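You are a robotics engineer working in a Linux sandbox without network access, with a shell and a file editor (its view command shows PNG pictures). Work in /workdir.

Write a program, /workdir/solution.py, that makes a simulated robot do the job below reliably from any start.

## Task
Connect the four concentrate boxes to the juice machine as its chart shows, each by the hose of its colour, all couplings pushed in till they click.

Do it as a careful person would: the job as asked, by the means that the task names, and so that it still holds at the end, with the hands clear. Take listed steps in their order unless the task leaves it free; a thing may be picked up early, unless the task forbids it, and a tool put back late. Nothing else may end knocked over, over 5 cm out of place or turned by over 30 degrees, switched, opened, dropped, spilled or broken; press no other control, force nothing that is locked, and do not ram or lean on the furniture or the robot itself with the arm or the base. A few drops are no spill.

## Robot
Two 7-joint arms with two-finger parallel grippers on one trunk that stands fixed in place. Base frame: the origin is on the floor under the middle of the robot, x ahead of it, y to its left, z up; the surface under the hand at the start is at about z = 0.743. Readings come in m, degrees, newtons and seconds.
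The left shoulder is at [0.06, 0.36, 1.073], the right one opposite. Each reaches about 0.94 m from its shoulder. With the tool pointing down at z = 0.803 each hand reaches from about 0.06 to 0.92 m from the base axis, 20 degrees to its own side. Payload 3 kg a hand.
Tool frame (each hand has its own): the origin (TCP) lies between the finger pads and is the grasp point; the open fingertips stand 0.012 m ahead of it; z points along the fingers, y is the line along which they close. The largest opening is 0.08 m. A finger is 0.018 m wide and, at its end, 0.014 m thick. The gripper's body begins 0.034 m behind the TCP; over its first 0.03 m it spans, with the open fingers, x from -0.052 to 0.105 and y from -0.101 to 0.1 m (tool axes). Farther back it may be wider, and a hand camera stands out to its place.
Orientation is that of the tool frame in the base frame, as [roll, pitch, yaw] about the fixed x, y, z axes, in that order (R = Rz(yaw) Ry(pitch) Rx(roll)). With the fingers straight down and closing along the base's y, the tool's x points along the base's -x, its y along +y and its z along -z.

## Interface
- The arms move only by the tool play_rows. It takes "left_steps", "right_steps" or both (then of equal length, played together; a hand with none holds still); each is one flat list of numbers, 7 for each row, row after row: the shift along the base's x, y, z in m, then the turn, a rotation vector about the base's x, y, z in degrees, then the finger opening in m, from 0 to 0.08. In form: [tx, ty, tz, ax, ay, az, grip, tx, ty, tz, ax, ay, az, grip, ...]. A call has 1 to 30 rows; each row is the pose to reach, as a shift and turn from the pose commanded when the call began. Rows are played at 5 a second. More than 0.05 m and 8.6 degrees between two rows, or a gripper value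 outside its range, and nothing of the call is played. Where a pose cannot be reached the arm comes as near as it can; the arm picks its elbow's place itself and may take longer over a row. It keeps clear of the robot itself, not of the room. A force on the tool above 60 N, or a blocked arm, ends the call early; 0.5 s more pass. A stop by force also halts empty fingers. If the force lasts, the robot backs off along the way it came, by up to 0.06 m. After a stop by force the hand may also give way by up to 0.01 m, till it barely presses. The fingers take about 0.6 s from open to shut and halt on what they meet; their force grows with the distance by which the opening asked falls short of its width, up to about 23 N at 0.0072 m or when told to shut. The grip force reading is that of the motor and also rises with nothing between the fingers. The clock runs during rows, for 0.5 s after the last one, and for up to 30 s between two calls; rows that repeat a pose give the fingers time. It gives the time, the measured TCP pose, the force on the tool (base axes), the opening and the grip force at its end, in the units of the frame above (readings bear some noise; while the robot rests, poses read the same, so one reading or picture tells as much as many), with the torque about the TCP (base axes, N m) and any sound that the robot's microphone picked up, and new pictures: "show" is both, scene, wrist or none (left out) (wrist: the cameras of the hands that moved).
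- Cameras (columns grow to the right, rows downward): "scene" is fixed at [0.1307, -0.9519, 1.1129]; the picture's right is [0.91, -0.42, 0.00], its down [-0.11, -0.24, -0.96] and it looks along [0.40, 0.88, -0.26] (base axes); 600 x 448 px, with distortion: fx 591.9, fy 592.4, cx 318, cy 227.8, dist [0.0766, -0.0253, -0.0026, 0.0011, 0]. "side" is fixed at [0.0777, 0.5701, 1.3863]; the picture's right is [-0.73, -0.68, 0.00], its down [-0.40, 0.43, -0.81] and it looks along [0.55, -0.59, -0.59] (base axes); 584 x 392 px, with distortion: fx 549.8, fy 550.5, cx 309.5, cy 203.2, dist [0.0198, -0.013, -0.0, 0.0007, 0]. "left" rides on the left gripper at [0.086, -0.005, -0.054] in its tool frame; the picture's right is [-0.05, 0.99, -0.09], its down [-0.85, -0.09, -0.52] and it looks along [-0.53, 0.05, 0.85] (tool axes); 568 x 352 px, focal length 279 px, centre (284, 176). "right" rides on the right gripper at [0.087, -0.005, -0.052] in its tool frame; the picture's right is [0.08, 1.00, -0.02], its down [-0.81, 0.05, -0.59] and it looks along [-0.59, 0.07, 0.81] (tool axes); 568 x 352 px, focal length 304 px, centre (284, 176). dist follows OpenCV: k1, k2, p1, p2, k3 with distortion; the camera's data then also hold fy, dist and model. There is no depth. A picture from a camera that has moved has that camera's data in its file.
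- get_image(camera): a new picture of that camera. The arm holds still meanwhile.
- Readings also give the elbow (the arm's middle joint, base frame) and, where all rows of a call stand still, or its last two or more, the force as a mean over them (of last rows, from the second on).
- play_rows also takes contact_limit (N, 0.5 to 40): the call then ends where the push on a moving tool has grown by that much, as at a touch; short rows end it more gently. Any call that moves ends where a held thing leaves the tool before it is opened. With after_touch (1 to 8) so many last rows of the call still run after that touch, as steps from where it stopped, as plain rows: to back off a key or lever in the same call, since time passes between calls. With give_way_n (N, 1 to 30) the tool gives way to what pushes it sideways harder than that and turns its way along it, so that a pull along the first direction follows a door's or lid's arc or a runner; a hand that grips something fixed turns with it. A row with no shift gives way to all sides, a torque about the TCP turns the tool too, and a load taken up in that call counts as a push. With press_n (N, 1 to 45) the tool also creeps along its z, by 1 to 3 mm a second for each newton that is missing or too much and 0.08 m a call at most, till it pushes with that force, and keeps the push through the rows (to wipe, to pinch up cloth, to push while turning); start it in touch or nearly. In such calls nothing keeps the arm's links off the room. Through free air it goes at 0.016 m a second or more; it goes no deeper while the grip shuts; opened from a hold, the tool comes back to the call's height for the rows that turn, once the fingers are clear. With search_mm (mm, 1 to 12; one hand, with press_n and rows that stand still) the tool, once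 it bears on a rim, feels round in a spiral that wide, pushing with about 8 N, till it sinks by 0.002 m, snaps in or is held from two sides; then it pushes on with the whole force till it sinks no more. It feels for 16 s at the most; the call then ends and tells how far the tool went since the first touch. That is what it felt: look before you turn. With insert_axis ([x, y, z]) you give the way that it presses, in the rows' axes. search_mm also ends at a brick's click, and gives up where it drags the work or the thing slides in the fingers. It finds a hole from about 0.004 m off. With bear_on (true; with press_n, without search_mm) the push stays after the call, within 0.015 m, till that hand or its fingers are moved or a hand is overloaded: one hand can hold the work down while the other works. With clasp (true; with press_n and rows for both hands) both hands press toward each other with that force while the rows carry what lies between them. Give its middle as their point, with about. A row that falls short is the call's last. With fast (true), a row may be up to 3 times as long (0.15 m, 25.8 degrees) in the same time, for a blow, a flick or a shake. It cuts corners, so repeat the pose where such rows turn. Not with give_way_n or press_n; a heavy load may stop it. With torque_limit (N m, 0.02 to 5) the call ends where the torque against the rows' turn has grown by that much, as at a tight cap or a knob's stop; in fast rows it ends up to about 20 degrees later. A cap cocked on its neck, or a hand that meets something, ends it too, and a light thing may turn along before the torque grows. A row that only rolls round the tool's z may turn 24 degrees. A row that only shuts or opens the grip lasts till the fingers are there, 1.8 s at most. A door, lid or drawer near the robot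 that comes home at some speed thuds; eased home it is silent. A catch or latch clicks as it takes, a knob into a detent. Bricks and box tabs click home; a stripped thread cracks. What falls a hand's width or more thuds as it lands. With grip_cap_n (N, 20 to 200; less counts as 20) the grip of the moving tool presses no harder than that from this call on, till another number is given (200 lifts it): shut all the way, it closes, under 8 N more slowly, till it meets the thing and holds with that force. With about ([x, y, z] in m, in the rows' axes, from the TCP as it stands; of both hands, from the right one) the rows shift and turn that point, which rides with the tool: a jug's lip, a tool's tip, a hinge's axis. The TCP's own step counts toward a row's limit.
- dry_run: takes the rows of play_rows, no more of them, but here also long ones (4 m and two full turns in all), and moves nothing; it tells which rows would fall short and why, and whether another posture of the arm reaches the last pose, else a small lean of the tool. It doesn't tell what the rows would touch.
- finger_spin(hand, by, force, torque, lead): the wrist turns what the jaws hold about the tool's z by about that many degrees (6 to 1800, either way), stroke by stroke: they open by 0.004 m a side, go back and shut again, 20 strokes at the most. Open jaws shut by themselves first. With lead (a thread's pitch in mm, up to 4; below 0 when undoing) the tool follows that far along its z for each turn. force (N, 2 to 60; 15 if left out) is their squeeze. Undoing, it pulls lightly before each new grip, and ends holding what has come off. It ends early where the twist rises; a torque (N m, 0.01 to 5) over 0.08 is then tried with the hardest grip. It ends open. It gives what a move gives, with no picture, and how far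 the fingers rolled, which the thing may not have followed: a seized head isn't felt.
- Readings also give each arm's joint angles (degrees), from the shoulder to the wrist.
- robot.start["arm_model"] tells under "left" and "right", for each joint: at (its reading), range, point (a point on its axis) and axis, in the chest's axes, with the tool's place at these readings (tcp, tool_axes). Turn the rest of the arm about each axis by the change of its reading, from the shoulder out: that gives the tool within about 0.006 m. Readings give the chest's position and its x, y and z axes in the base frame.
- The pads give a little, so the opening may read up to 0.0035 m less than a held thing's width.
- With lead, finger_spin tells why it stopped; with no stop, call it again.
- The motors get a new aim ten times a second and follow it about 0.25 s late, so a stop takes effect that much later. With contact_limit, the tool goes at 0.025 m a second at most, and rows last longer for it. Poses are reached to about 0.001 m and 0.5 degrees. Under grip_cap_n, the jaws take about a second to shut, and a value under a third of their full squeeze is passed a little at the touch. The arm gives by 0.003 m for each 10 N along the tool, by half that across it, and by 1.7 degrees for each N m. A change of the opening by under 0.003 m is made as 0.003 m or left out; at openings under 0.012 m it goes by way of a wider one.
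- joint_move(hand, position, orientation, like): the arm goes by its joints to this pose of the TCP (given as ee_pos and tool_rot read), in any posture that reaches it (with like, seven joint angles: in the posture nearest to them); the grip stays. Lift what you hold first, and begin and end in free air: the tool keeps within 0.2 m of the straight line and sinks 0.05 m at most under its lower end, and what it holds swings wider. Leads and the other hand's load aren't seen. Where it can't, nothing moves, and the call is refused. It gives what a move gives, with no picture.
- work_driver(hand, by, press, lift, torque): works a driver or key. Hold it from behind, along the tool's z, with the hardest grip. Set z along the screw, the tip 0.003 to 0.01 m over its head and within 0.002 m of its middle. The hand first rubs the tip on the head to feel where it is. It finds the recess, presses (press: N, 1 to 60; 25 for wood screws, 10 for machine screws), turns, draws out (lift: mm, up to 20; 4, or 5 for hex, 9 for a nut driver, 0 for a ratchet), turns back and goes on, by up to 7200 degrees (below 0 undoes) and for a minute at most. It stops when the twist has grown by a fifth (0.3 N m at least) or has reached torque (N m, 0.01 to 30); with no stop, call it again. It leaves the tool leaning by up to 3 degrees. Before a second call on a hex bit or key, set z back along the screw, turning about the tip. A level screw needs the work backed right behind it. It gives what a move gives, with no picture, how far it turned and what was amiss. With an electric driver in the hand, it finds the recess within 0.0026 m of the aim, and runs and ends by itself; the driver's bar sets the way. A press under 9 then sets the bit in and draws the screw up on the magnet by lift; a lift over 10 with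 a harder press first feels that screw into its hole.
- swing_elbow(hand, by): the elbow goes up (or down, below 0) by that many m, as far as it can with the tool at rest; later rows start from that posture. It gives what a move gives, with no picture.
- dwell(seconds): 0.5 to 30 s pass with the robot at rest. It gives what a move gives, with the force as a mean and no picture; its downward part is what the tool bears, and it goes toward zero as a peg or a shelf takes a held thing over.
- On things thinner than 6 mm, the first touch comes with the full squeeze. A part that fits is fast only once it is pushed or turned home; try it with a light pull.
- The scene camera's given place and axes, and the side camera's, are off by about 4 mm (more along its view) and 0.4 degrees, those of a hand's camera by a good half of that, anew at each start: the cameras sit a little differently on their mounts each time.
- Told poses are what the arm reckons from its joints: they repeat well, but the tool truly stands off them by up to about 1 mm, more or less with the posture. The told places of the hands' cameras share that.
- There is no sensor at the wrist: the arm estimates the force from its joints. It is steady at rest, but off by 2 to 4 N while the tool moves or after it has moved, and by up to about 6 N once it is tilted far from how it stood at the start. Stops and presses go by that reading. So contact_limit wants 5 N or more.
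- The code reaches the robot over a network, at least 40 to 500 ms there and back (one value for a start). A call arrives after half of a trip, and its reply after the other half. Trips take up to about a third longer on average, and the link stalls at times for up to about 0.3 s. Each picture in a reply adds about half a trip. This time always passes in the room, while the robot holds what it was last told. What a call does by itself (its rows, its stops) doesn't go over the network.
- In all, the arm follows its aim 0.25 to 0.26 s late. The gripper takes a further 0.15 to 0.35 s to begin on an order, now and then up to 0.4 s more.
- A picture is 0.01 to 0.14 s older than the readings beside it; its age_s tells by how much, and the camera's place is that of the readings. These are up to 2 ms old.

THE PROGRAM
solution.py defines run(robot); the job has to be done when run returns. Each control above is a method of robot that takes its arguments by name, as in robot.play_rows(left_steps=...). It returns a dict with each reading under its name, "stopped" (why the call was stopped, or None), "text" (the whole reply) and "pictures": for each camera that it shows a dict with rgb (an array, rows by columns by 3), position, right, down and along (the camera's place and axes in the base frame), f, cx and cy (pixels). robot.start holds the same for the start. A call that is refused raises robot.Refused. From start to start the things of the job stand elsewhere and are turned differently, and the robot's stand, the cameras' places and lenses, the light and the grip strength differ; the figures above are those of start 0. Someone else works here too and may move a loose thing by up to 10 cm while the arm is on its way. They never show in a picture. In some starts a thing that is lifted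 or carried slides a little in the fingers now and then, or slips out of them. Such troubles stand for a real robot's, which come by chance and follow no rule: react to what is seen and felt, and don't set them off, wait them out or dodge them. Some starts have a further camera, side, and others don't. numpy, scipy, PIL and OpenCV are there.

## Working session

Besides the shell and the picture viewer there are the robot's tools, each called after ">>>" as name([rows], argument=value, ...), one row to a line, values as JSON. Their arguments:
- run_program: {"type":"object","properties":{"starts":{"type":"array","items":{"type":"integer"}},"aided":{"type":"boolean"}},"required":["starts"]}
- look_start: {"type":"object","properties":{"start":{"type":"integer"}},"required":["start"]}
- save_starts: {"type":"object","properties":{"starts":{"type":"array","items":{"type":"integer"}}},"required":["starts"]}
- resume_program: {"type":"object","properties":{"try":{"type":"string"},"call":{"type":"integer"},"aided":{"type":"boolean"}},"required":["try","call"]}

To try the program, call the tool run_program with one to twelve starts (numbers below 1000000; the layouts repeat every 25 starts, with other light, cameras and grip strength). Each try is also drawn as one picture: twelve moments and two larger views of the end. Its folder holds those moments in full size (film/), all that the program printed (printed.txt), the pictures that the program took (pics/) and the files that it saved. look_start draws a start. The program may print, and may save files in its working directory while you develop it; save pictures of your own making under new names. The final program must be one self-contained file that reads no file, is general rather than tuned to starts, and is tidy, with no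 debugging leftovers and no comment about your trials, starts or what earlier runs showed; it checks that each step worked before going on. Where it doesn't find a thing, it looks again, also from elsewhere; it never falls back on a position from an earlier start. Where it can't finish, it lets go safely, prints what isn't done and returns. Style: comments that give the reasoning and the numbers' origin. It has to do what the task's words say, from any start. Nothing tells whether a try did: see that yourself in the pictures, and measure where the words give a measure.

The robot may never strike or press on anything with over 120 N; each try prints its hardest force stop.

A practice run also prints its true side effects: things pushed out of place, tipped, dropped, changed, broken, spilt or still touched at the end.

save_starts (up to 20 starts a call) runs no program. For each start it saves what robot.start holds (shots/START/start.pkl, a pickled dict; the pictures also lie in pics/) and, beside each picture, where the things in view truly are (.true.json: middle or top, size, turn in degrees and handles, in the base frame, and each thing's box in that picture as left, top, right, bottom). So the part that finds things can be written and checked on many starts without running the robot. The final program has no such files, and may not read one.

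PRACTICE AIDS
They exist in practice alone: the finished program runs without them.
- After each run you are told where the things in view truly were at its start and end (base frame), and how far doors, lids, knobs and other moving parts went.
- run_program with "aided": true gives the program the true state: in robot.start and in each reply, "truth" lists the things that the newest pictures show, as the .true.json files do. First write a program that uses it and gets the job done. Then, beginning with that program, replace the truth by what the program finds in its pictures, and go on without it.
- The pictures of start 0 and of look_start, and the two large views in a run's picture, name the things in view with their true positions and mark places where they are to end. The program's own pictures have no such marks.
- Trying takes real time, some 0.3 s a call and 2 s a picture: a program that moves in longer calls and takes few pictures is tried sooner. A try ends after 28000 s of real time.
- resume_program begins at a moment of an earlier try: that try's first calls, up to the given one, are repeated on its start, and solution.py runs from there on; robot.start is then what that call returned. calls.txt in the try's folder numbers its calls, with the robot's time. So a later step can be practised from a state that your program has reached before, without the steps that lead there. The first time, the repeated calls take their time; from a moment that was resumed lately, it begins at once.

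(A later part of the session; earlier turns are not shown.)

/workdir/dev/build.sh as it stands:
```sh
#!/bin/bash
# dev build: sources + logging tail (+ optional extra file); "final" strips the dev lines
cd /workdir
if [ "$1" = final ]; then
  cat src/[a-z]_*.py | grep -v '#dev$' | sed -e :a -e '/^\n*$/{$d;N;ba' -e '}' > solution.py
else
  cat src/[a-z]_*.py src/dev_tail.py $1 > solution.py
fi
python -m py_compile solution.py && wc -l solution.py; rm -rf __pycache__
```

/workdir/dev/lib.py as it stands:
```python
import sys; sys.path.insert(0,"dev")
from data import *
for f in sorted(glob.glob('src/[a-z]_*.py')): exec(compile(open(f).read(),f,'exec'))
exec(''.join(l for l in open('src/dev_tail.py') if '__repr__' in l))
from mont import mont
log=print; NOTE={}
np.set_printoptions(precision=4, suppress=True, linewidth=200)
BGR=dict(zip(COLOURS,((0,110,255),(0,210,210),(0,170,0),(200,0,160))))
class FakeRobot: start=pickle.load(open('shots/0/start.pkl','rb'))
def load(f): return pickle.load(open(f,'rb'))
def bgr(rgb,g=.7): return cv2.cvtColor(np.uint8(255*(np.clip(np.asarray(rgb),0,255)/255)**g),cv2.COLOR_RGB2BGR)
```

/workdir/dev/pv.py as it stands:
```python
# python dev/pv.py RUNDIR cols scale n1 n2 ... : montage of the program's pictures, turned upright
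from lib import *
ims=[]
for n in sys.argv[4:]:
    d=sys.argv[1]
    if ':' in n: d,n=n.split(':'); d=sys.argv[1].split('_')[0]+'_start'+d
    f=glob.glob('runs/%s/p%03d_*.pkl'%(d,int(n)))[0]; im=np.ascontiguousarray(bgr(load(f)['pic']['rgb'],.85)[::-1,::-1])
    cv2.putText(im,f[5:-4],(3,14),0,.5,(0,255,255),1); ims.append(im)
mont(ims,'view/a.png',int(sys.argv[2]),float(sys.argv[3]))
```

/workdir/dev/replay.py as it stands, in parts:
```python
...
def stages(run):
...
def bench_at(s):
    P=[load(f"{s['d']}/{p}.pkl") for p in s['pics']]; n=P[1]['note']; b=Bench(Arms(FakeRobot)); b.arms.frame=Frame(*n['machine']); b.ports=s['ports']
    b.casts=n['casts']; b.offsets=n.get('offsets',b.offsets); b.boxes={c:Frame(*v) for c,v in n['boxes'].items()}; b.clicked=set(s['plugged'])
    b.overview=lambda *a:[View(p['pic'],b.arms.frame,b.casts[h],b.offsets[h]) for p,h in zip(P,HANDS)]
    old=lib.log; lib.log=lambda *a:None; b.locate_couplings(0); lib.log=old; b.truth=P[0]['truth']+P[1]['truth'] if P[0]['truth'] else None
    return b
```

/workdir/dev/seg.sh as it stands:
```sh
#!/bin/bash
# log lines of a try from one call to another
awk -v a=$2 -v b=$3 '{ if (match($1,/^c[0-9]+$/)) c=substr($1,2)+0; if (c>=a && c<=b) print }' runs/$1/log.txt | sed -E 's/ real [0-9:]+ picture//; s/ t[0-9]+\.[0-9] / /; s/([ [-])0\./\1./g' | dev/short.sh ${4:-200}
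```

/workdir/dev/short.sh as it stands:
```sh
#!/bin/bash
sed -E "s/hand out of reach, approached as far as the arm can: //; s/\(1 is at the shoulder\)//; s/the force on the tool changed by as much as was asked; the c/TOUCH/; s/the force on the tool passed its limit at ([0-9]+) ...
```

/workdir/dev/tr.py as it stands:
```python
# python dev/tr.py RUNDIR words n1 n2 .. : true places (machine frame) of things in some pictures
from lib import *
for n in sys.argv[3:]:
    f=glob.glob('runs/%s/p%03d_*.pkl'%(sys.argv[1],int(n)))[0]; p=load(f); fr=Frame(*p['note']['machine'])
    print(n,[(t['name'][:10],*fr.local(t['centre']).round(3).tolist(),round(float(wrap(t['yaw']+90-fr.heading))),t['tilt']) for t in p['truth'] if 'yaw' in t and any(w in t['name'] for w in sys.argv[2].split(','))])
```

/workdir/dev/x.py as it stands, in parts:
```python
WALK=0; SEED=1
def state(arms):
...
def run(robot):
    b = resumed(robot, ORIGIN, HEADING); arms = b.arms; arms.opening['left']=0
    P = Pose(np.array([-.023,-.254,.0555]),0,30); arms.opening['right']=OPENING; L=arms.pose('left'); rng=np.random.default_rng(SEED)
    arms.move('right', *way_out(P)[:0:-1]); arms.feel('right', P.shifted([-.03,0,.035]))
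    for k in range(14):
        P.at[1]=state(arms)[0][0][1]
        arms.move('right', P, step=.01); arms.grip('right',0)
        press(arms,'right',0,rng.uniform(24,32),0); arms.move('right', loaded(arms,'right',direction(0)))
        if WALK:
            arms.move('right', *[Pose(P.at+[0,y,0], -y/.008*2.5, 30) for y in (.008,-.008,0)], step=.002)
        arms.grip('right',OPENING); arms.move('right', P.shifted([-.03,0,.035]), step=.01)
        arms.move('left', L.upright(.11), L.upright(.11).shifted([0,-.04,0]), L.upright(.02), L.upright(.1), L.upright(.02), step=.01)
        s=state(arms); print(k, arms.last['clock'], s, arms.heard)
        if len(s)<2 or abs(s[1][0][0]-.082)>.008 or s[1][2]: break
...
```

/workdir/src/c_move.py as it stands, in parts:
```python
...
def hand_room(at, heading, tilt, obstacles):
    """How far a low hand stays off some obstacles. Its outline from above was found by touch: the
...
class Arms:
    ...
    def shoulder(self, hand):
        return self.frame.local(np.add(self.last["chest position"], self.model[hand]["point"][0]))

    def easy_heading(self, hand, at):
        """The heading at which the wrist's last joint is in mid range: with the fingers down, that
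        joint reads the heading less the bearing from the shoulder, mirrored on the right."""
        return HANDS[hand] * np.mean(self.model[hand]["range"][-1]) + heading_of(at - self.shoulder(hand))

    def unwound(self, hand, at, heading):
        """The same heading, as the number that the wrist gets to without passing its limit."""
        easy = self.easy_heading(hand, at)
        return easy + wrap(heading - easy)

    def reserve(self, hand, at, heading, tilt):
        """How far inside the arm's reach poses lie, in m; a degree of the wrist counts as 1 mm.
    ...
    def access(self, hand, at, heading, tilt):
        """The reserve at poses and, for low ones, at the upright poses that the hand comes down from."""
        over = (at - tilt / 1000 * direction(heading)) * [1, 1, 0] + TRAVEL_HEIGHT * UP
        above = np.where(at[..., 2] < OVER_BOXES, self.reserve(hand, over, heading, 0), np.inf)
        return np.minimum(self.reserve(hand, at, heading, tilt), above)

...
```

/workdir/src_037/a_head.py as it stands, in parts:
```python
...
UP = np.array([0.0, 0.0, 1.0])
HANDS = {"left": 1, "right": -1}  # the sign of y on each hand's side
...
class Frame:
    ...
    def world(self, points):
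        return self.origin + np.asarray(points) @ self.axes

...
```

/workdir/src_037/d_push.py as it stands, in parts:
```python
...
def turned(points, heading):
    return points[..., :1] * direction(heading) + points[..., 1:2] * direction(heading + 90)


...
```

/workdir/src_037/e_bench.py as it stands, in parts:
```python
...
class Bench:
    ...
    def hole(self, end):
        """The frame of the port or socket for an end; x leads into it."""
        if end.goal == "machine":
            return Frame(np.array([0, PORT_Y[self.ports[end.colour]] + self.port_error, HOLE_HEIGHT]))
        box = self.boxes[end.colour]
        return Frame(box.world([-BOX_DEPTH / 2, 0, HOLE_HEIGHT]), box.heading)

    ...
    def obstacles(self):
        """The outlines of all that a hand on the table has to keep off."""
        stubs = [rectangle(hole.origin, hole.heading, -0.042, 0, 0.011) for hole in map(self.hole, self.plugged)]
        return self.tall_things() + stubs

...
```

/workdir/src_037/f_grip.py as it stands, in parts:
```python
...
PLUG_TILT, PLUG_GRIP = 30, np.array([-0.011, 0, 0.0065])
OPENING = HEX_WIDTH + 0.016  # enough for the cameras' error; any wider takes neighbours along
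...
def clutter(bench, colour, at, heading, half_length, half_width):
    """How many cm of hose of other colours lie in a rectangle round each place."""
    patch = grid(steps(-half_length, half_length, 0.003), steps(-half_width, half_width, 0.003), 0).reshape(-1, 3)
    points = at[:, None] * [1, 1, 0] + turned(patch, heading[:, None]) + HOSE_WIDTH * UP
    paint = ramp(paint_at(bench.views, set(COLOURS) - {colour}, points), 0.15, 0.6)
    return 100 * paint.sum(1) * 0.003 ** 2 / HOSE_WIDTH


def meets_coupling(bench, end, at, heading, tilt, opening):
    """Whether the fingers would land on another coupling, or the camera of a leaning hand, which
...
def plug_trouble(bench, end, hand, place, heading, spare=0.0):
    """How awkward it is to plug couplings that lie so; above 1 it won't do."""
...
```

```bash
cd /workdir && dev/seg.sh 050_start406 39 47 170; echo; dev/seg.sh 050_start406 111 119 170; sed -n '320,330p' runs/050_start406/calls.txt
```

```text
 c39 r [-.023 -.2533 .0553] -0 30 0 F [1.9,-1.0,1.5] g .0335 J -7 24 -9 -7 
 c40 r [-.023 -.2535 .0556] -0 30 0 F [2.0,-1.2,1.5] g .0174 J -7 24 -9 -7 ['IN 14 -6']
 c41 r [-.0228 -.2536 .0556] 0 29 0 F [-12.2,-1.8,5.5] g .0174 J -8 24 -8 -7 MISS .005 ['IN 14 -6']
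 c42 r [-.0229 -.2537 .0556] 0 29 0 F [-.4,.4,.7] g .0174 J -7 24 -8 -7 MISS .004 ['IN 14 -6']
 c43 r [-.0219 -.2547 .0565] -0 30 -0 F [.9,-.4,.3] g .0344 J -9 24 -8 -6 
 c44 r [-.0531 -.2536 .0911] 0 30 0 F [1.7,-.5,.8] g .0344 J -10 24 -8 -7 
 c45 l [-.1842 .012 .0655] -52 0 0 F [1.8,-.8,-.3] g .0056 J 6 -6 31 -13 
 c46 l [-.1837 .0323 .0471] -52 0 0 F [1.4,-.1,.1] g .0056 J 6 -7 28 -14 
 c47 l [-.1837 .0328 .0198] -52 0 0 F [2.9,.4,-.7] g .0056 J 5 -7 25 -13 

 c111 r [-.0225 -.2542 .0557] -0 30 0 F [2.1,-1.2,1.4] g .0344 J -8 21 -9 -4 
 c112 r [-.0226 -.2541 .0559] 0 30 -0 F [1.4,-.5,.1] g .0174 J -9 21 -9 -3 ['IN 14 -7']
 c113 r [-.0224 -.2543 .0561] 0 29 0 F [-10.0,-1.1,3.5] g .0174 J -8 21 -8 -4 MISS .004 ['IN 14 -7']
 c114 r [-.0224 -.2543 .056 ] 0 30 0 F [-1.4,-1.0,1.8] g .0174 J -8 21 -8 -4 ['IN 14 -7']
 c115 r [-.0213 -.2542 .057 ] 0 30 0 F [1.3,-.6,1.0] g .0344 J -8 21 -9 -4 
 c116 r [-.0527 -.2542 .0896] 0 30 0 F [3.2,.1,.6] g .0344 J -10 21 -8 -4 
 c117 l [-.1836 .016 .0558] -52 -0 0 F [1.9,.0,.2] g .0056 J 9 -10 30 -10 
 c118 l [-.1837 .0323 .0378] -52 0 0 F [1.9,-.2,-.7] g .0056 J 9 -10 28 -11 
 c119 l [-.1833 .0323 .0197] -52 0 0 F [.2,-1.6,-.3] g .0056 J 8 -11 26 -10 
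320 1045.7 s play_rows
321 1047.8 s play_rows
322 1049.3 s play_rows
323 1051.5 s play_rows
324 1052.6 s play_rows
325 1054.0 s play_rows
326 1055.9 s play_rows
327 1060.8 s play_rows
328 1065.6 s play_rows
329 1066.8 s play_rows
```

```bash
cd /workdir && sed -i 's/^WALK=0; SEED=1/WALK=1; SEED=2/; s/range(14)/range(45)/; s/Pose(P.at+\[0,y,0\], -y\/.008\*2.5, 30) for y in (.008,-.008,0)\], step=.002)/Pose(Q+[x,y,0], -y\/.012*2.5, 30) for x,y in ((-.002,.012),(-.004,-.008),(-.003,0))], step=.003); print(arms.force("right").round(),end=" ")/; s/^        if WALK:/        if WALK:\n            Q=arms.pose("right").at/; s/arms.move(.left., L.upright(.11).*$/arms.move("left", L.upright(.11), L.upright(.11).shifted([0,-.04,0]), L.upright(.02), L.upright(.1), L.upright(.02), step=.01)/' dev/x.py && sed -i "s/s=state(arms); print(k, arms.last\['clock'\], s, arms.heard)/s=state(arms); print(k, s[0][0][0], *s[1][0][:2], *s[1][1:], arms.heard['pop'])/; s/P.at\[1\]=state(arms)\[0\]\[0\]\[1\]/P.at[:2]=np.array(state(arms)[0][0][:2])-[.0135,0]/; s/press(arms,'right',0,rng.uniform(24,32),0);/press(arms,'right',0,rng.uniform(28,34),0);/" dev/x.py && cat dev/x.py && dev/build.sh dev/x.py
```

```text
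WALK=1; SEED=2
def state(arms):
    return [(arms.frame.local(t['centre']).round(3).tolist(), t.get('yaw'), t.get('tilt')) for t in arms.last.get('truth') or [] if t['name'].startswith(('purple', 'grape'))][2:]
def run(robot):
    b = resumed(robot, ORIGIN, HEADING); arms = b.arms; arms.opening['left']=0
    P = Pose(np.array([-.023,-.254,.0555]),0,30); arms.opening['right']=OPENING; L=arms.pose('left'); rng=np.random.default_rng(SEED)
    arms.move('right', *way_out(P)[:0:-1]); arms.feel('right', P.shifted([-.03,0,.035]))
    for k in range(45):
        P.at[:2]=np.array(state(arms)[0][0][:2])-[.0135,0]
        arms.move('right', P, step=.01); arms.grip('right',0)
        press(arms,'right',0,rng.uniform(28,34),0); arms.move('right', loaded(arms,'right',direction(0)))
        if WALK:
            Q=arms.pose("right").at
            arms.move('right', *[Pose(Q+[x,y,0], -y/.012*2.5, 30) for x,y in ((-.002,.012),(-.004,-.008),(-.003,0))], step=.003); print(arms.force("right").round(),end=" ")
        arms.grip('right',OPENING); arms.move('right', P.shifted([-.03,0,.035]), step=.01)
        arms.move("left", L.upright(.11), L.upright(.11).shifted([0,-.04,0]), L.upright(.02), L.upright(.1), L.upright(.02), step=.01)
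        s=state(arms); print(k, s[0][0][0], *s[1][0][:2], *s[1][1:], arms.heard['pop'])
        if len(s)<2 or abs(s[1][0][0]-.082)>.008 or s[1][2]: break
ORIGIN,HEADING=[0.726, -0.0036, 0.7446],-1.0
1585 solution.py
```

>>> resume_program(try="037_start406", call=210, aided=true)

```text
start 406: the program ran to its end; ended at 1932 s after 452 calls; force stops 0; side effects: ju orange hose is still touched; picture: runs/051_start406/film.png
truly, at the start (base frame, m): orange hose middle [0.613, -0.057, 0.749]; orange coupling middle [0.613, 0.229, 0.753], turned 172.0 degrees; orange coupling middle [0.613, -0.343, 0.753], turned 141.0 degrees; green hose middle [0.483, -0.097, 0.751]; green coupling middle [0.424, 0.175, 0.753], turned -13.0 degrees; green coupling middle [0.481, -0.382, 0.753], turned 158.0 degrees; purple hose middle [0.623, -0.136, 0.751]; purple coupling middle [0.69, 0.142, 0.753], turned 157.0 degrees; purple coupling middle [0.575, -0.418, 0.753], turned 2.0 degrees; yellow hose middle [0.494, 0.002, 0.75]; yellow coupling middle [0.51, 0.285, 0.753], turned -2.0 degrees; yellow coupling middle [0.518, -0.274, 0.754], turned -74.0 degrees; apple concentrate box middle [0.746, 0.27, 0.839], turned -64.0 degrees; grape concentrate box middle [0.746, -0.248, 0.839], turned -99.0 degrees; orange concentrate box middle [0.753, 0.471, 0.839], turned -29.0 degrees; pineapple concentrate box middle [0.783, -0.461, 0.839], turned -122.0 degrees
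truly, at the end (base frame, m): orange hose middle [0.562, 0.217, 0.761]; orange coupling middle [0.711, 0.415, 0.794], turned 75.0 degrees; orange coupling middle [0.588, -0.039, 0.754], turned -58.0 degrees; green hose middle [0.48, -0.1, 0.751]; green coupling middle [0.424, 0.175, 0.753], turned -158.0 degrees; green coupling middle [0.481, -0.385, 0.753], turned 175.0 degrees; purple hose middle [0.591, -0.102, 0.768]; purple coupling middle [0.712, 0.084, 0.794], turned 71.0 degrees; purple coupling middle [0.71, -0.274, 0.794], turned -97.0 degrees; yellow hose middle [0.491, -0.003, 0.75]; yellow coupling middle [0.529, 0.278, 0.753], turned 164.0 degrees; yellow coupling middle [0.519, -0.28, 0.754], turned -72.0 degrees; grape concentrate box middle [0.803, -0.273, 0.839], turned -89.0 degrees; pineapple concentrate box middle [0.794, -0.458, 0.839], turned -94.0 degrees; apple concentrate box middle [0.804, 0.303, 0.839], turned -90.0 degrees
[ 3. -2. -2.] 0 -0.012 0.08 -0.253 -90.0 0 0
[ 2. -1.  1.] 1 -0.012 0.081 -0.253 -90.0 0 0
[2. 1. 1.] 2 -0.011 0.081 -0.253 -90.0 0 0
[-1. -3.  1.] 3 -0.012 0.081 -0.253 -90.0 0 0
[-1. -1.  1.] 4 -0.012 0.081 -0.253 -90.0 0 0
[1. 1. 1.] 5 -0.011 0.081 -0.253 -90.0 0 0
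[-0. -1.  1.] 6 -0.011 0.081 -0.253 -90.0 0 0
[ 1. -1. -1.] 7 -0.011 0.081 -0.254 -90.0 0 0
[ 2. -2. -2.] 8 -0.012 0.081 -0.254 -90.0 0 0
[-0. -2.  2.] 9 -0.012 0.081 -0.254 -90.0 0 0
[ 3. -3. -1.] 10 -0.012 0.081 -0.254 -89.0 0 0
[ 2. -1.  2.] 11 -0.012 0.08 -0.254 -90.0 0 0
[-2.  0.  1.] 12 -0.012 0.081 -0.254 -89.0 0 0
[ 0. -0.  2.] 13 -0.012 0.081 -0.255 -89.0 0 0
[ 1. -3.  0.] 14 -0.012 0.081 -0.255 -89.0 0 0
[ 2. -1.  2.] 15 -0.011 0.08 -0.255 -89.0 0 0
[ 1. -2.  1.] 16 -0.011 0.08 -0.256 -89.0 0 0
[1. 2. 2.] 17 -0.011 0.08 -0.257 -89.0 0 0
[ 3. -1.  0.] 18 -0.011 0.08 -0.257 -89.0 0 0
[ 2. -1.  1.] 19 -0.011 0.081 -0.258 -89.0 0 0
[1. 2. 1.] 20 -0.011 0.082 -0.258 -89.0 0 0
[ 1. -0.  1.] 21 -0.011 0.082 -0.258 -89.0 0 0
[ 3. -2.  2.] 22 -0.01 0.082 -0.259 -89.0 0 0
[ 1. -3.  1.] 23 -0.011 0.081 -0.26 -89.0 0 0
[-0. -0.  1.] 24 -0.012 0.081 -0.261 -89.0 0 0
[ 0. -0.  2.] 25 -0.011 0.081 -0.261 -89.0 0 0
[2. 0. 1.] 26 -0.011 0.082 -0.261 -89.0 0 0
[0. 1. 2.] 27 -0.011 0.082 -0.261 -89.0 0 0
[ 3.  0. -0.] 28 -0.011 0.082 -0.261 -89.0 0 0
[ 3. -3.  2.] 29 -0.011 0.082 -0.262 -89.0 0 0
[0. 1. 1.] 30 -0.01 0.082 -0.263 -89.0 0 0
[ 0. -1.  0.] 31 -0.011 0.082 -0.263 -89.0 0 0
[-3. -1.  0.] 32 -0.011 0.082 -0.264 -89.0 0 0
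[2. 2. 2.] 33 -0.01 0.082 -0.264 -89.0 0 0
[1. 1. 1.] 34 -0.011 0.082 -0.265 -89.0 0 0
[ 1. -2. -0.] 35 -0.011 0.082 -0.265 -89.0 0 0
[2. 1. 2.] 36 -0.01 0.082 -0.265 -89.0 0 0
[ 2.  2. -1.] 37 -0.01 0.082 -0.265 -90.0 0 0
[2. 1. 2.] 38 -0.011 0.082 -0.266 -90.0 0 0
[-1. -0.  1.] 39 -0.01 0.082 -0.266 -90.0 0 0
[ 1. -2. -0.] 40 -0.011 0.081 -0.266 -89.0 0 0
[ 1. -0. -2.] 41 -0.011 0.082 -0.267 -89.0 0 0
[ 3. -0. -3.] 42 -0.011 0.082 -0.267 -89.0 0 0
[ 1. -0.  0.] 43 -0.01 0.082 -0.268 -89.0 0 0
[ 1. -3. -0.] 44 -0.011 0.082 -0.268 -89.0 0 0
```

```bash
cd /workdir
dev/seg.sh 046_start718 156 163 170;  dev/seg.sh 046_start718 190 200 170; python dev/pv.py 046_start718 3 0.9 31 32 35 36 37 40 2>&1 | tail -1; grep -n "picture p03[0-9]\|picture p04[0-3]" runs/046_start718/log.txt | awk '{print $2,$6}' | tr '\n' ' '
```

```text
 c156 r [-.284 .1703 .0407] 99 30 -0 F [-2.3,.4,1.1] g .0342 J 33 27 12 -94 {cl11} 
 c157 r [-.2839 .1681 .0151] 99 30 0 F [-2.8,-.1,.0] g .0342 J 33 26 11 -95 {cl7} 
 c158 r [-.2844 .1685 .0151] 99 30 0 F [-2.6,.3,-.3] g .0173 J 33 26 10 -95 ['IN 13 -7']
 c159 r [-.1291 .2134 .0997] 0 -0 -0 F [-2.0,-.6,-1.0] g .0173 J -16 15 58 29 {cl11} ['IN 12 -6']
 c160 r [-.0849 .2142 .0718] 0 30 -0 F [-1.8,.2,-.8] g .017 J -30 10 21 40 {cl11} ['IN 12 -5']
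 c161 r [-.0838 .2138 .057 ] 0 30 -0 F [-1.8,-.1,-.6] g .017 J -29 10 21 40 {cl11} ['IN 13 -6']
 c162 r [-.0695 .2145 .0576] 0 30 -0 F [-.6,.2,-.8] g .017 J -29 10 22 39 {cl7} TOUCH ['IN 13 -5']
 c163 r [-.0661 .2119 .0506] -0 30 0 F [-8.3,-2.8,2.7] g .017 J -28 10 22 40 {pr18,se6} ['went: [.0032,-.0033,-.0064]','IN 13 -5']
 depth [ .0029 -.0021 -.0059] False slack .0050
 c190 r [-.0635 .2373 .0498] 0 30 -0 F [-2.4,1.4,-.9] g .0173 J -27 6 26 44 ['IN 23 -1']
 c191 r [-.0829 .2364 .05 ] 0 30 -0 F [-1.3,-.3,-.6] g .017 J -28 6 23 45 ['IN 22 -2']
plug green/box NONE
 c192 r [-.2793 .1389 .1001] 99 0 -0 F [-1.5,.0,-.8] g .017 J 3 -2 34 -57 {cl11} ['IN 22 -2']
 c193 r [-.2848 .1696 .0408] 99 30 0 F [-2.1,-1.1,1.5] g .017 J 34 24 12 -92 {cl11} ['IN 22 -2']
 c194 r [-.2838 .1693 .0168] 99 30 -0 F [-2.1,-.1,.3] g .017 J 33 24 10 -94 {cl7} ['IN 23 -2']
 c195 r [-.2838 .1693 .0169] 99 30 -0 F [-2.1,-.1,.4] g .0342 J 33 24 10 -93 
 c196 r [-.2791 .1391 .3106] 99 -0 -0 F [-1.3,.2,.4] g .0342 J 1 0 60 -59 {cl11} ['heard: thud,thud,thud']
 c197 l [-.2626 .2753 .4744] -0 17 -0 F [-.4,-1.4,.5] g .08 J 21 -4 60 22 
 c197 r [-.2613 -.2644 .4737] 0 17 0 F [-.6,-.4,-1.1] g .08 J -12 -6 59 1 
 c198 p037_left
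 c199 p038_right
boxes .90 h81 .077 .400 1 | .49 h93 -.008 .311 0 | .90 h136 .055 .228 -4 | .95 h330 .074 -.249 0 | .90 h105 .077 -.376 0
plan green z8* n6 > .062 .226 -2
 c200 l [-.1043 .2177 .2509] 14 0 -0 F [-.4,-1.3,1.3] g .04 J 18 -13 70 40 
 c200 r [-.381 -.3947 .4625] -0 -0 -0 F [-.6,.0,.8] g .08 J -21 -12 82 -11 
c149 p030_left c150 p031_right c152 p032_right c154 p033_right c173 p034_right c184 p035_right c189 p036_right c198 p037_left c199 p038_right c206 p039_left c207 p040_right c209 p041_left c210 p042_right c212 p043_right 
```

View /workdir/view/a.png

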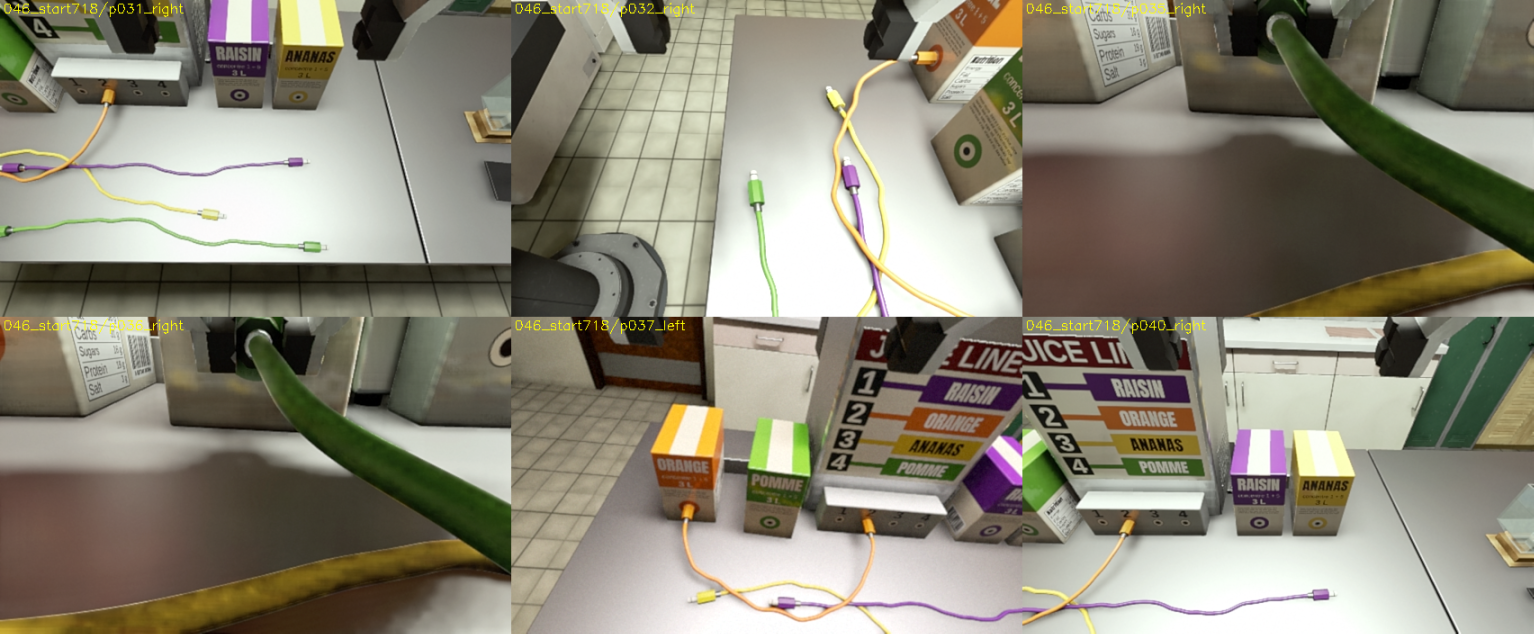

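```bash
cd /workdir && python dev/tr.py 046_start718 "green c,apple" 33 34 35 36 37; dev/seg.sh 046_start718 164 189 130 | grep -v depth
```

```text
33 [('green coup', -0.289, 0.18, 0.008, -96, 90), ('green coup', -0.315, -0.386, 0.008, -106, 90), ('apple conc', 0.051, 0.216, 0.094, 0, 0)]
34 [('green coup', -0.042, 0.236, 0.047, 108, 96), ('green coup', -0.307, -0.214, 0.008, -102, 90), ('apple conc', 0.06, 0.226, 0.094, -7, 0)]
35 [('green coup', -0.04, 0.238, 0.048, 114, 94), ('green coup', -0.306, -0.206, 0.008, -102, 90), ('apple conc', 0.06, 0.229, 0.094, -6, 0)]
36 [('green coup', -0.041, 0.237, 0.048, 117, 94), ('green coup', -0.306, -0.206, 0.008, -102, 90), ('apple conc', 0.059, 0.228, 0.094, -6, 0)]
37 [('green coup', -0.476, 0.236, -0.73, 111, 93), ('green coup', -0.329, 0.011, -0.73, -52, 91)]
 c164 r [-.0654 .2143 .0501] 0 30 0 F [-10.4,1.7,.4] g .017 J -28 10 22 39 ['IN 13 -5']
 c165 r [-.0599 .2215 .0498] 0 30 -0 F [-2.7,-.1,-1.1] g .017 J -28 9 25 40 {pr18,se6} SANK; the comm ['went: [.0063,.0068,-.0005]
 c166 r [-.059 .2249 .0494] -0 30 0 F [-5.7,4.0,.0] g .017 J -28 9 25 41 MISS .004 ['IN 13 -4']
 c167 r [-.0583 .2271 .0493] 0 30 0 F [-8.1,6.5,-2.5] g .017 J -27 9 26 40 ['IN 13 -5']
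 c168 r [-.0577 .2289 .049 ] 0 30 0 F [-9.0,6.8,-.8] g .017 J -28 9 25 41 ['IN 13 -5']
 c169 r [-.0566 .2307 .0505] 0 29 0 F [-4.5,9.9,.7] g .017 J -27 9 27 41 ['IN 13 -5']
 c170 r [-.055 .2332 .0519] -0 30 0 F [-5.0,10.8,3.6] g .0173 J -28 8 26 42 ['IN 13 -6']
 c171 r [-.0534 .2349 .0525] -0 30 0 F [-11.9,10.0,3.5] g .0173 J -27 8 28 42 ['IN 12 -5']
 c172 r [-.0522 .2358 .0528] -1 30 0 F [-5.3,11.0,3.1] g .0173 J -27 8 28 43 ['IN 11 -5']
 c173 p034_right
NOTE regrip
 c174 r [-.0523 .2356 .0528] -0 30 -0 F [-1.8,9.0,1.2] g .0173 J -28 8 28 43 ['IN 11 -5']
 c175 r [-.0522 .2357 .053 ] -0 30 -0 F [-1.8,.1,-.7] g .0262 J -27 8 28 43 
 c176 r [-.0602 .2315 .05 ] -0 31 -1 F [-2.6,1.2,.8] g .0262 J -29 7 26 44 {cl7} TOUCH 
 c177 r [-.0608 .2331 .05 ] -0 31 -1 F [-3.1,3.8,.2] g .0173 J -28 7 26 44 ['IN 18 -2']
 c178 r [-.0602 .2345 .0502] -1 30 0 F [-6.8,6.9,-.2] g .0173 J -27 7 27 43 ['IN 19 -2']
 c179 r [-.0594 .2357 .0499] 0 30 0 F [-9.6,6.8,-.3] g .0173 J -27 7 27 43 ['IN 18 -1']
 c180 r [-.0587 .2364 .0492] 0 30 -0 F [-10.3,6.7,-.3] g .0173 J -27 7 27 42 ['IN 17 -2']
 c181 r [-.0575 .2366 .0494] -0 30 0 F [-3.8,7.0,.2] g .0173 J -27 7 27 43 ['IN 17 -2']
 c182 r [-.0557 .2373 .0493] 0 30 -0 F [-9.8,7.5,-.1] g .0173 J -27 7 28 43 ['IN 15 -2']
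 c183 r [-.0541 .2386 .0493] -0 30 0 F [-6.2,6.8,-.8] g .0173 J -27 6 28 43 ['IN 14 -1']
 c184 p035_right
NOTE regrip
 c185 r [-.0542 .2382 .0493] -0 30 0 F [-1.9,6.3,-.9] g .0173 J -27 6 28 43 ['IN 15 -1']
 c186 r [-.0543 .2383 .0493] -0 30 0 F [-1.8,.6,-1.0] g .0262 J -26 6 28 43 
 c187 r [-.0628 .236 .0497] 0 30 -0 F [-1.5,-.7,.5] g .0262 J -27 6 26 44 {cl7} 
 c188 r [-.0635 .2373 .0498] 0 30 -0 F [2.6,2.9,-1.0] g .0173 J -27 6 26 44 ['IN 23 -1']
 c189 p036_right
```

```bash
cd /workdir && grep -n "^NEXT\|^GRIP\|NOTE" runs/046_start701/log.txt | sed -n '/green\/machine/,$p' | grep -v NEXT | cut -c1-120 | head -30; grep -B3 "^ *filled" runs/046_start701/log.txt | grep -o "c[0-9]* real.*left" | awk '{print $1,$5}' | tail -22 | tr '\n' ' '; cat dev/top.py
```

```text
751:GRIP right (-0.199 -0.270 0.0202 h-72 t5) -> (-0.139 -0.110 0.0202 h60 t5)
779:GRIP right (-0.122 -0.217 0.0224 h-36 t30) -> (-0.092 -0.157 0.0224 h-34 t30)
806:GRIP right (-0.132 -0.212 0.0224 h-38 t30) -> (-0.102 -0.172 0.0224 h-46 t30)
830:GRIP right (-0.121 -0.183 0.0159 h30 t25) rake -> (-0.191 -0.183 0.0159 h30 t25)
839:NOTE hooked
860:GRIP right (-0.243 -0.260 0.0202 h-72 t5) -> (-0.138 -0.180 0.0202 h-39 t5)
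885:GRIP right (-0.146 -0.234 0.0148 h15 t12) rake -> (-0.186 -0.234 0.0148 h15 t12)
910:GRIP right (-0.248 -0.247 0.0202 h-82 t5) -> (-0.128 -0.147 0.0202 h-44 t5)
921:NOTE hooked
938:GRIP right (-0.160 -0.204 0.0148 h15 t12) rake -> (-0.200 -0.204 0.0148 h15 t12)
963:GRIP right (-0.222 -0.243 0.0202 h-67 t5) -> (-0.102 -0.143 0.0202 h-25 t5)
990:GRIP left (-0.150 0.110 0.0202 h-99 t5) -> (-0.270 0.130 0.0202 h-74 t5)
1015:GRIP right (-0.165 -0.168 0.0148 h15 t12) rake -> (-0.215 -0.168 0.0148 h15 t12)
1042:GRIP right (-0.151 -0.196 0.0148 h30 t12) rake -> (-0.201 -0.196 0.0148 h30 t12)
1065:GRIP left (-0.217 0.118 0.0202 h-72 t5) -> (-0.247 0.098 0.0202 h-56 t5)
1095:GRIP left (-0.177 -0.054 0.0132 h-103 t5) -> (-0.162 0.066 0.0132 h45 t5)
1120:GRIP right (-0.232 0.098 0.0155 h123 t30)
1166:GRIP right (-0.234 -0.200 0.0132 h81 t5) -> (-0.219 -0.240 0.0132 h114 t5)
1190:GRIP right (-0.219 -0.230 0.0202 h93 t5) -> (-0.264 -0.210 0.0202 h113 t5)
1214:GRIP right (-0.254 -0.220 0.0132 h78 t5) -> (-0.269 -0.200 0.0132 h133 t5)
1225:NOTE hooked
1245:GRIP right (-0.275 -0.217 0.0132 h71 t5) -> (-0.290 -0.197 0.0132 h127 t5)
c351 p067_left c367 p070_left c394 p073_left c422 p077_left c437 p080_left c451 p083_left c465 p086_left c480 p089_left c494 p092_left c506 p095_left c522 p098_left c534 p101_left c548 p104_left c562 p107_left c575 p112_left c587 p115_left c601 p118_left c614 p123_left c640 p126_left c654 p129_left c668 p132_left c684 p135_left # python dev/top.py RUNDIR first last [cols] : rectified overviews before each step, with the grips
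from lib import *
import re,os
d='runs/'+sys.argv[1]; L=open(d+'/log.txt').read().split('\n'); pics=[]; st=[]
for l in L:
    m=re.search(r'picture (p\d+_\w+)',l)
    if m: pics.append(m[1])
    if l.startswith('NEXT'): st.append([pics[-2:],l])
    if l.startswith('GRIP'): st[-1][1]=' '.join(st[-1][1].split()[:2])+l[4:]
st.append([pics[-2:],'NEXT end'])
S=float(os.environ.get('S',.0028)); ims=[]
xs,ys=-steps(-.03,.42,S),-steps(-.6,.6,S); G=grid(xs,ys,.008); px=lambda x,y:(int((.6-y)/S),int((.03-x)/S))
for n,(ps,l) in list(enumerate(st))[int(sys.argv[2]):int(sys.argv[3])+1]:
    P=[load(f'{d}/{p}.pkl') for p in ps]; fr=Frame(*P[0]['note']['machine']); V=[View(p['pic'],fr,p['note']['casts'][q[5:]]) for p,q in zip(P,ps)]
    im=np.ascontiguousarray(bgr(np.where((G[...,1]>0)[...,None],V[0].read(G),V[1].read(G)),.85))
    q=[tuple(map(float,m)) for m in re.findall(r'\((\S+) (\S+) \S+ h',l)]
    if q: cv2.circle(im,px(*q[0]),6,(0,0,255),1)
    if len(q)>1: cv2.arrowedLine(im,px(*q[0]),px(*q[1]),(0,0,255),1)
    cv2.putText(im,'%d %s'%(n,' '.join(l.split()[1:3])),(3,im.shape[0]-4),0,.42,(0,255,255),1); ims.append(im)
mont(ims,'view/a.png',int(sys.argv[4]) if len(sys.argv)>4 else 3,1)
```

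```bash
cd /workdir && python dev/top.py 046_start701 16 35 4
```

```text
(no output)
```

View /workdir/view/a.png

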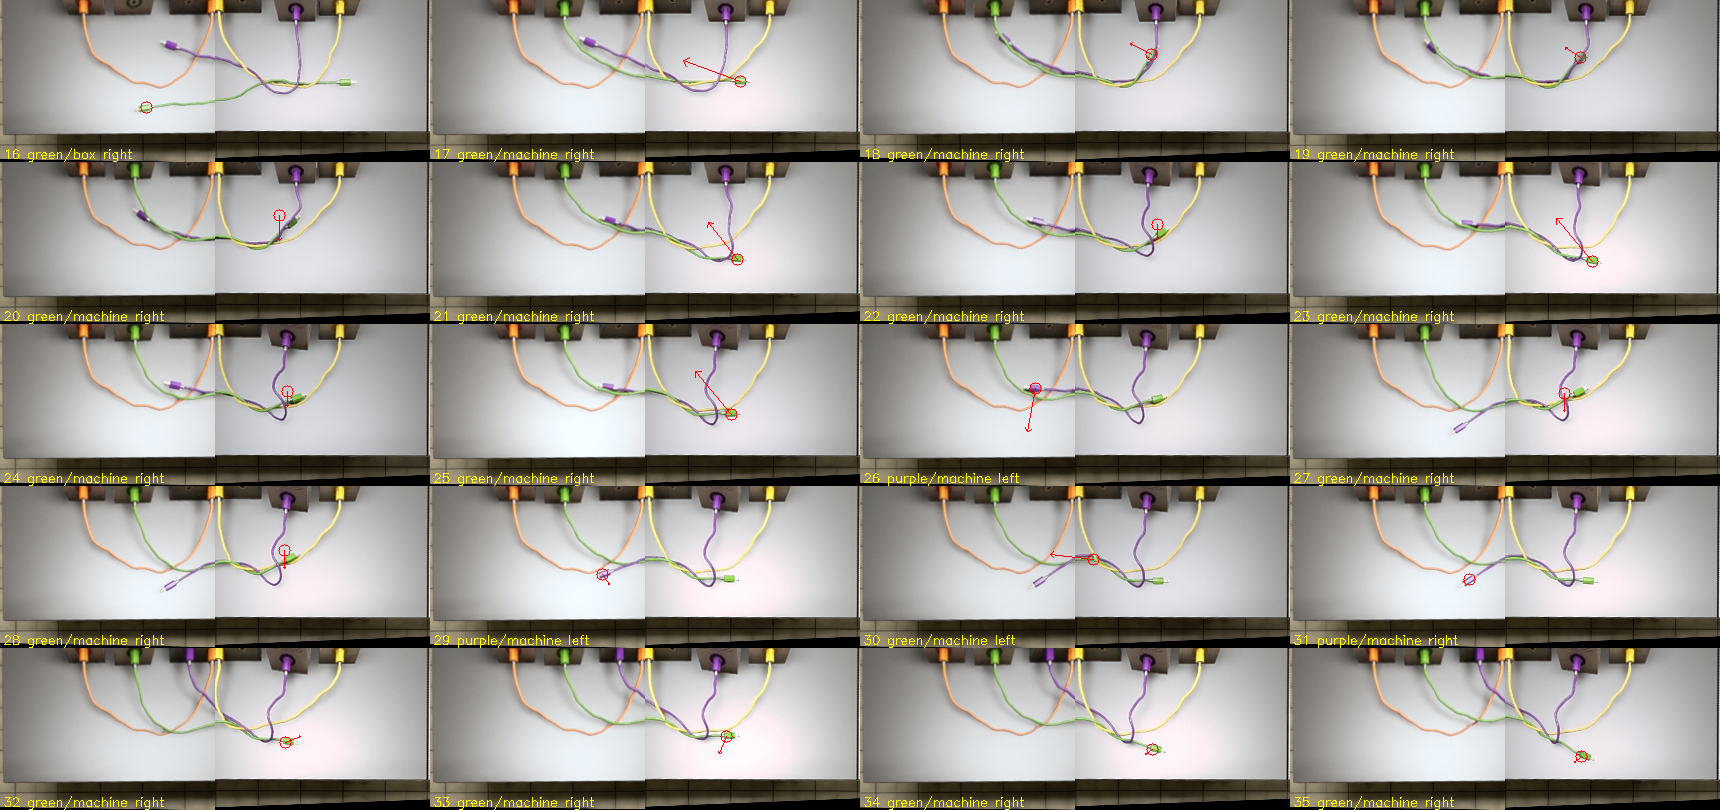

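```bash
cd /workdir && cat dev/t24.py; cat dev/lib.py | head -70
```

```text
# what the present planner would do at each stage of old tries
from replay import *
import time
def one(run):
    out=[]; 
    for n,s in enumerate(stages(run)):
        t=time.process_time(); b=bench_at(s); t1=time.process_time(); lib.log=lambda *a:None
        V=b.overview(); f=max([filling(V,e.colour,b.hole(e)) for e in ENDS if e not in b.clicked])
        e,g=next_move(b); t2=time.process_time()
        sh=lambda e:'--' if e is None else e.colour[0]+e.goal[0]
        out.append('%d:%s%s>%s%s%s%s%s'%(n,sh(s['end']),'f'*('->' in s['line']),sh(e),('' if not (g and g.set_down) else 'R' if not g.opening else 'f%d'%round(100*np.linalg.norm((g.pose.at-b.hose(e)[0])[:2]))),' fill%.2f'%f if f>.1 else '',' hid' if b.hidden else '',' %.0fs'%(t2-t1) if t2-t1>4 else ''))
    return run[-3:]+' '+' | '.join(out)+' see %.1fs'%(t1-t)
if __name__=='__main__':
    from multiprocessing import Pool
    print('\n'.join(Pool(2).map(one,[d[5:] for d in sorted(glob.glob('runs/%s*'%sys.argv[1])) if stages(d[5:])],1)))
import sys; sys.path.insert(0,"dev")
from data import *
for f in sorted(glob.glob('src/[a-z]_*.py')): exec(compile(open(f).read(),f,'exec'))
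exec(''.join(l for l in open('src/dev_tail.py') if '__repr__' in l))
from mont import mont
log=print; NOTE={}
np.set_printoptions(precision=4, suppress=True, linewidth=200)
BGR=dict(zip(COLOURS,((0,110,255),(0,210,210),(0,170,0),(200,0,160))))
class FakeRobot: start=pickle.load(open('shots/0/start.pkl','rb'))
def load(f): return pickle.load(open(f,'rb'))
def bgr(rgb,g=.7): return cv2.cvtColor(np.uint8(255*(np.clip(np.asarray(rgb),0,255)/255)**g),cv2.COLOR_RGB2BGR)
```

```bash
cd /workdir && cat dev/replay.py; cat > dev/why.py <<'EOF'
# python dev/why.py RUNDIR stage.. : why no plugging grip
from replay import *
S=stages(sys.argv[1])
for n in map(int,sys.argv[2:]):
    s=S[n]; b=bench_at(s); e=s['end']; a=b.arms
    if e not in b.loose: print(n,e,'not loose', e in b.hidden); continue
    c=b.loose[e]; print(n,e,c.origin[:2],round(c.heading),end=': ')
    place=c.origin[None]; h=np.array([c.heading]); at=place+turned(PLUG_GRIP,h)+PLUG_GRIP[2]*UP
    print('room %.3f clutter %.1f meets %d'%(hand_room(at,h,30,b.obstacles())[0],clutter(b,e.colour,place,h,.024,.031)[0],meets_coupling(b,e,at,h,30,OPENING)[0]),
      *['| %s res %.3f acc %.3f unw %d easy %d hole %.3f T %.1f'%(k[0],a.reserve(k,at,h,30)[0],a.access(k,at,h,30)[0],a.unwound(k,at,h)[0],a.easy_heading(k,at)[0],a.reserve(k,b.hole(e).world([-.02,0,0]),b.hole(e).heading,30),plug_trouble(b,e,k,place,h)[0]) for k in HANDS])
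print({k:a.shoulder(k) for k in HANDS}, a.model['left']['range'][-1])
EOF
python dev/why.py 046_start701 17 21 23 29 32 33 34 35 2>&1 | grep -v "^couplings\|filled"
```

```text
# rebuild the bench at each decision of a try
from lib import *
import re,lib
def stages(run):
    d='runs/'+run; pics=[]; st=[]; plugged=set()
    E=lambda w:End(*w.split('/'))
    for l in open(d+'/log.txt'):
        m=re.search(r'picture (p\d+_\w+)',l)
        if m: pics.append(m[1])
        if l.startswith('ports'): ports={c:int(i) for c,i in re.findall(r"'(\w+)': np.int64\((\d)",l)}
        if l.startswith('NEXT'): st.append(dict(d=d,pics=pics[-2:],plugged=set(plugged),end=None if 'None' in l[:10] else E(l.split()[1]),line=l.strip(),ports=ports,grip=None,fail=False))
        if l.startswith('GRIP'): st[-1]['grip']=l.strip(); st[-1]['close']=pics[-1]
        if l.startswith('take failed'): st[-1]['fail']=True
        if l.startswith('plug') and 'CLICK' in l: plugged.add(E(l.split()[1]))
    return st
def bench_at(s):
    P=[load(f"{s['d']}/{p}.pkl") for p in s['pics']]; n=P[1]['note']; b=Bench(Arms(FakeRobot)); b.arms.frame=Frame(*n['machine']); b.ports=s['ports']
    b.casts=n['casts']; b.offsets=n.get('offsets',b.offsets); b.boxes={c:Frame(*v) for c,v in n['boxes'].items()}; b.clicked=set(s['plugged'])
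    b.overview=lambda *a:[View(p['pic'],b.arms.frame,b.casts[h],b.offsets[h]) for p,h in zip(P,HANDS)]
    old=lib.log; lib.log=lambda *a:None; b.locate_couplings(0); lib.log=old; b.truth=P[0]['truth']+P[1]['truth'] if P[0]['truth'] else None
    return b
17 green/machine [-0.194 -0.264] 270: room 0.026 clutter 2.5 meets 0 | l res 0.000 acc -0.035 unw -89 easy -96 hole -0.000 T inf | r res -0.003 acc -0.003 unw -90 easy 52 hole 0.021 T inf
21 green/machine [-0.238 -0.254] 270: room 0.070 clutter 3.3 meets 0 | l res 0.035 acc -0.000 unw -89 easy -98 hole -0.000 T inf | r res -0.006 acc -0.006 unw -90 easy 54 hole 0.021 T inf
23 green/machine [-0.244 -0.242] 255: room 0.064 clutter 0.6 meets 0 | l res 0.032 acc 0.005 unw -104 easy -98 hole -0.000 T inf | r res -0.020 acc -0.020 unw -104 easy 55 hole 0.021 T inf
29 purple/machine [-0.214  0.112] 105: room 0.053 clutter 4.5 meets 0 | l res -0.020 acc -0.025 unw -255 easy -76 hole 0.036 T inf | r res 0.035 acc 0.035 unw 105 easy 88 hole 0.036 T 4.5
32 green/machine [-0.232 -0.204] 255: room 0.050 clutter 0.0 meets 0 | l res 0.051 acc 0.027 unw -105 easy -96 hole -0.000 T inf | r res -0.024 acc -0.024 unw -105 easy 60 hole 0.021 T inf
33 green/machine [-0.214 -0.234] 270: room 0.039 clutter 4.6 meets 0 | l res 0.035 acc 0.000 unw -90 easy -96 hole -0.000 T inf | r res -0.007 acc -0.007 unw -89 easy 56 hole 0.021 T inf
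34 green/machine [-0.25  -0.224] 255: room 0.063 clutter 0.0 meets 0 | l res 0.049 acc 0.023 unw -105 easy -98 hole -0.000 T inf | r res -0.023 acc -0.023 unw -104 easy 58 hole 0.021 T inf
35 green/machine [-0.27  -0.224] 255: room 0.082 clutter 0.0 meets 0 | l res 0.049 acc 0.035 unw -105 easy -99 hole -0.000 T inf | r res -0.024 acc -0.024 unw -104 easy 59 hole 0.021 T inf
{'left': array([-0.7122,  0.4077,  0.3375]), 'right': array([-0.6432, -0.309 ,  0.3375])} [-209.0, 119.0]
```

```bash
cd /workdir && python dev/top.py 046_start713 10 33 4; python dev/why.py 046_start713 11 12 13 14 15 16 17 18 19 20 21 22 23 24 25 26 27 29 30 31 2>&1 | grep -v "^couplings\|filled" | sed -E 's/ unw [-0-9]+ easy [-0-9]+//g; s/ res [-0-9.]+//g'
```

```text
11 yellow/machine [-0.256  0.06 ] 90: room 0.112 clutter 7.2 meets 1 | l acc -0.027 hole -0.036 T inf | r acc 0.032 hole 0.033 T 8.2
12 yellow/machine [-0.188  0.058] 60: room 0.062 clutter 7.9 meets 1 | l acc -0.000 hole -0.036 T inf | r acc 0.020 hole 0.033 T 9.1
13 yellow/machine [-0.266  0.02 ] 75: room 0.128 clutter 6.1 meets 1 | l acc -0.021 hole -0.036 T inf | r acc 0.020 hole 0.033 T 7.3
14 yellow/machine [-0.206  0.038] 60: room 0.080 clutter 7.1 meets 1 | l acc -0.002 hole -0.036 T inf | r acc 0.017 hole 0.033 T 8.3
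15 yellow/machine [-0.206  0.038] 60: room 0.080 clutter 7.5 meets 1 | l acc -0.002 hole -0.036 T inf | r acc 0.017 hole 0.033 T 8.7
16 yellow/machine [-0.104 -0.008] 45: room 0.038 clutter 6.3 meets 1 | l acc -0.027 hole -0.036 T inf | r acc 0.023 hole 0.033 T 7.4
17 yellow/machine [-0.19   0.024] 75: room 0.052 clutter 7.5 meets 1 | l acc -0.016 hole -0.036 T inf | r acc 0.029 hole 0.033 T 8.5
18 green/box [-0.214  0.014] 105: room 0.065 clutter 9.7 meets 1 | l acc -0.034 hole 0.035 T inf | r acc 0.052 hole 0.009 T 10.7
19 green/box [-0.216  0.07 ] 105: room 0.055 clutter 8.2 meets 1 | l acc -0.017 hole 0.035 T inf | r acc 0.050 hole 0.009 T 9.2
20 green/box [-0.252  0.092] 135: room 0.062 clutter 6.2 meets 1 | l acc 0.012 hole 0.035 T inf | r acc 0.071 hole 0.009 T 7.2
21 green/box [-0.252  0.09 ] 135: room 0.062 clutter 6.3 meets 1 | l acc 0.012 hole 0.035 T inf | r acc 0.071 hole 0.009 T 7.3
22 green/box [-0.226  0.168] 120: room 0.062 clutter 6.7 meets 1 | l acc -0.009 hole 0.035 T inf | r acc 0.062 hole 0.009 T 7.7
23 yellow/machine [-0.198  0.17 ] 90: room 0.054 clutter 6.1 meets 1 | l acc -0.022 hole -0.036 T inf | r acc 0.040 hole 0.033 T 7.1
24 yellow/machine [-0.288  0.128] 105: room 0.127 clutter 7.2 meets 1 | l acc -0.017 hole -0.036 T inf | r acc 0.040 hole 0.033 T 8.2
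25 yellow/machine [-0.18   0.144] 75: room 0.043 clutter 7.6 meets 1 | l acc -0.009 hole -0.036 T inf | r acc 0.031 hole 0.033 T 8.6
26 yellow/machine [-0.272  0.11 ] 90: room 0.128 clutter 6.3 meets 1 | l acc -0.026 hole -0.036 T inf | r acc 0.029 hole 0.033 T 7.3
27 yellow/machine [-0.272  0.11 ] 90: room 0.128 clutter 5.9 meets 1 | l acc -0.026 hole -0.036 T inf | r acc 0.029 hole 0.033 T 6.9
29 green/box [-0.246  0.148] 120: room 0.076 clutter 6.7 meets 1 | l acc -0.006 hole 0.035 T inf | r acc 0.059 hole 0.009 T 7.7
30 green/box [-0.246  0.148] 120: room 0.076 clutter 6.4 meets 1 | l acc -0.006 hole 0.035 T inf | r acc 0.059 hole 0.010 T 7.4
31 green/box [-0.26   0.182] 135: room 0.070 clutter 4.9 meets 1 | l acc 0.006 hole 0.035 T inf | r acc 0.070 hole 0.010 T 5.9
{'left': array([-0.7397,  0.4932,  0.3244]), 'right': array([-0.746 , -0.2268,  0.3244])} [-209.0, 119.0]
```

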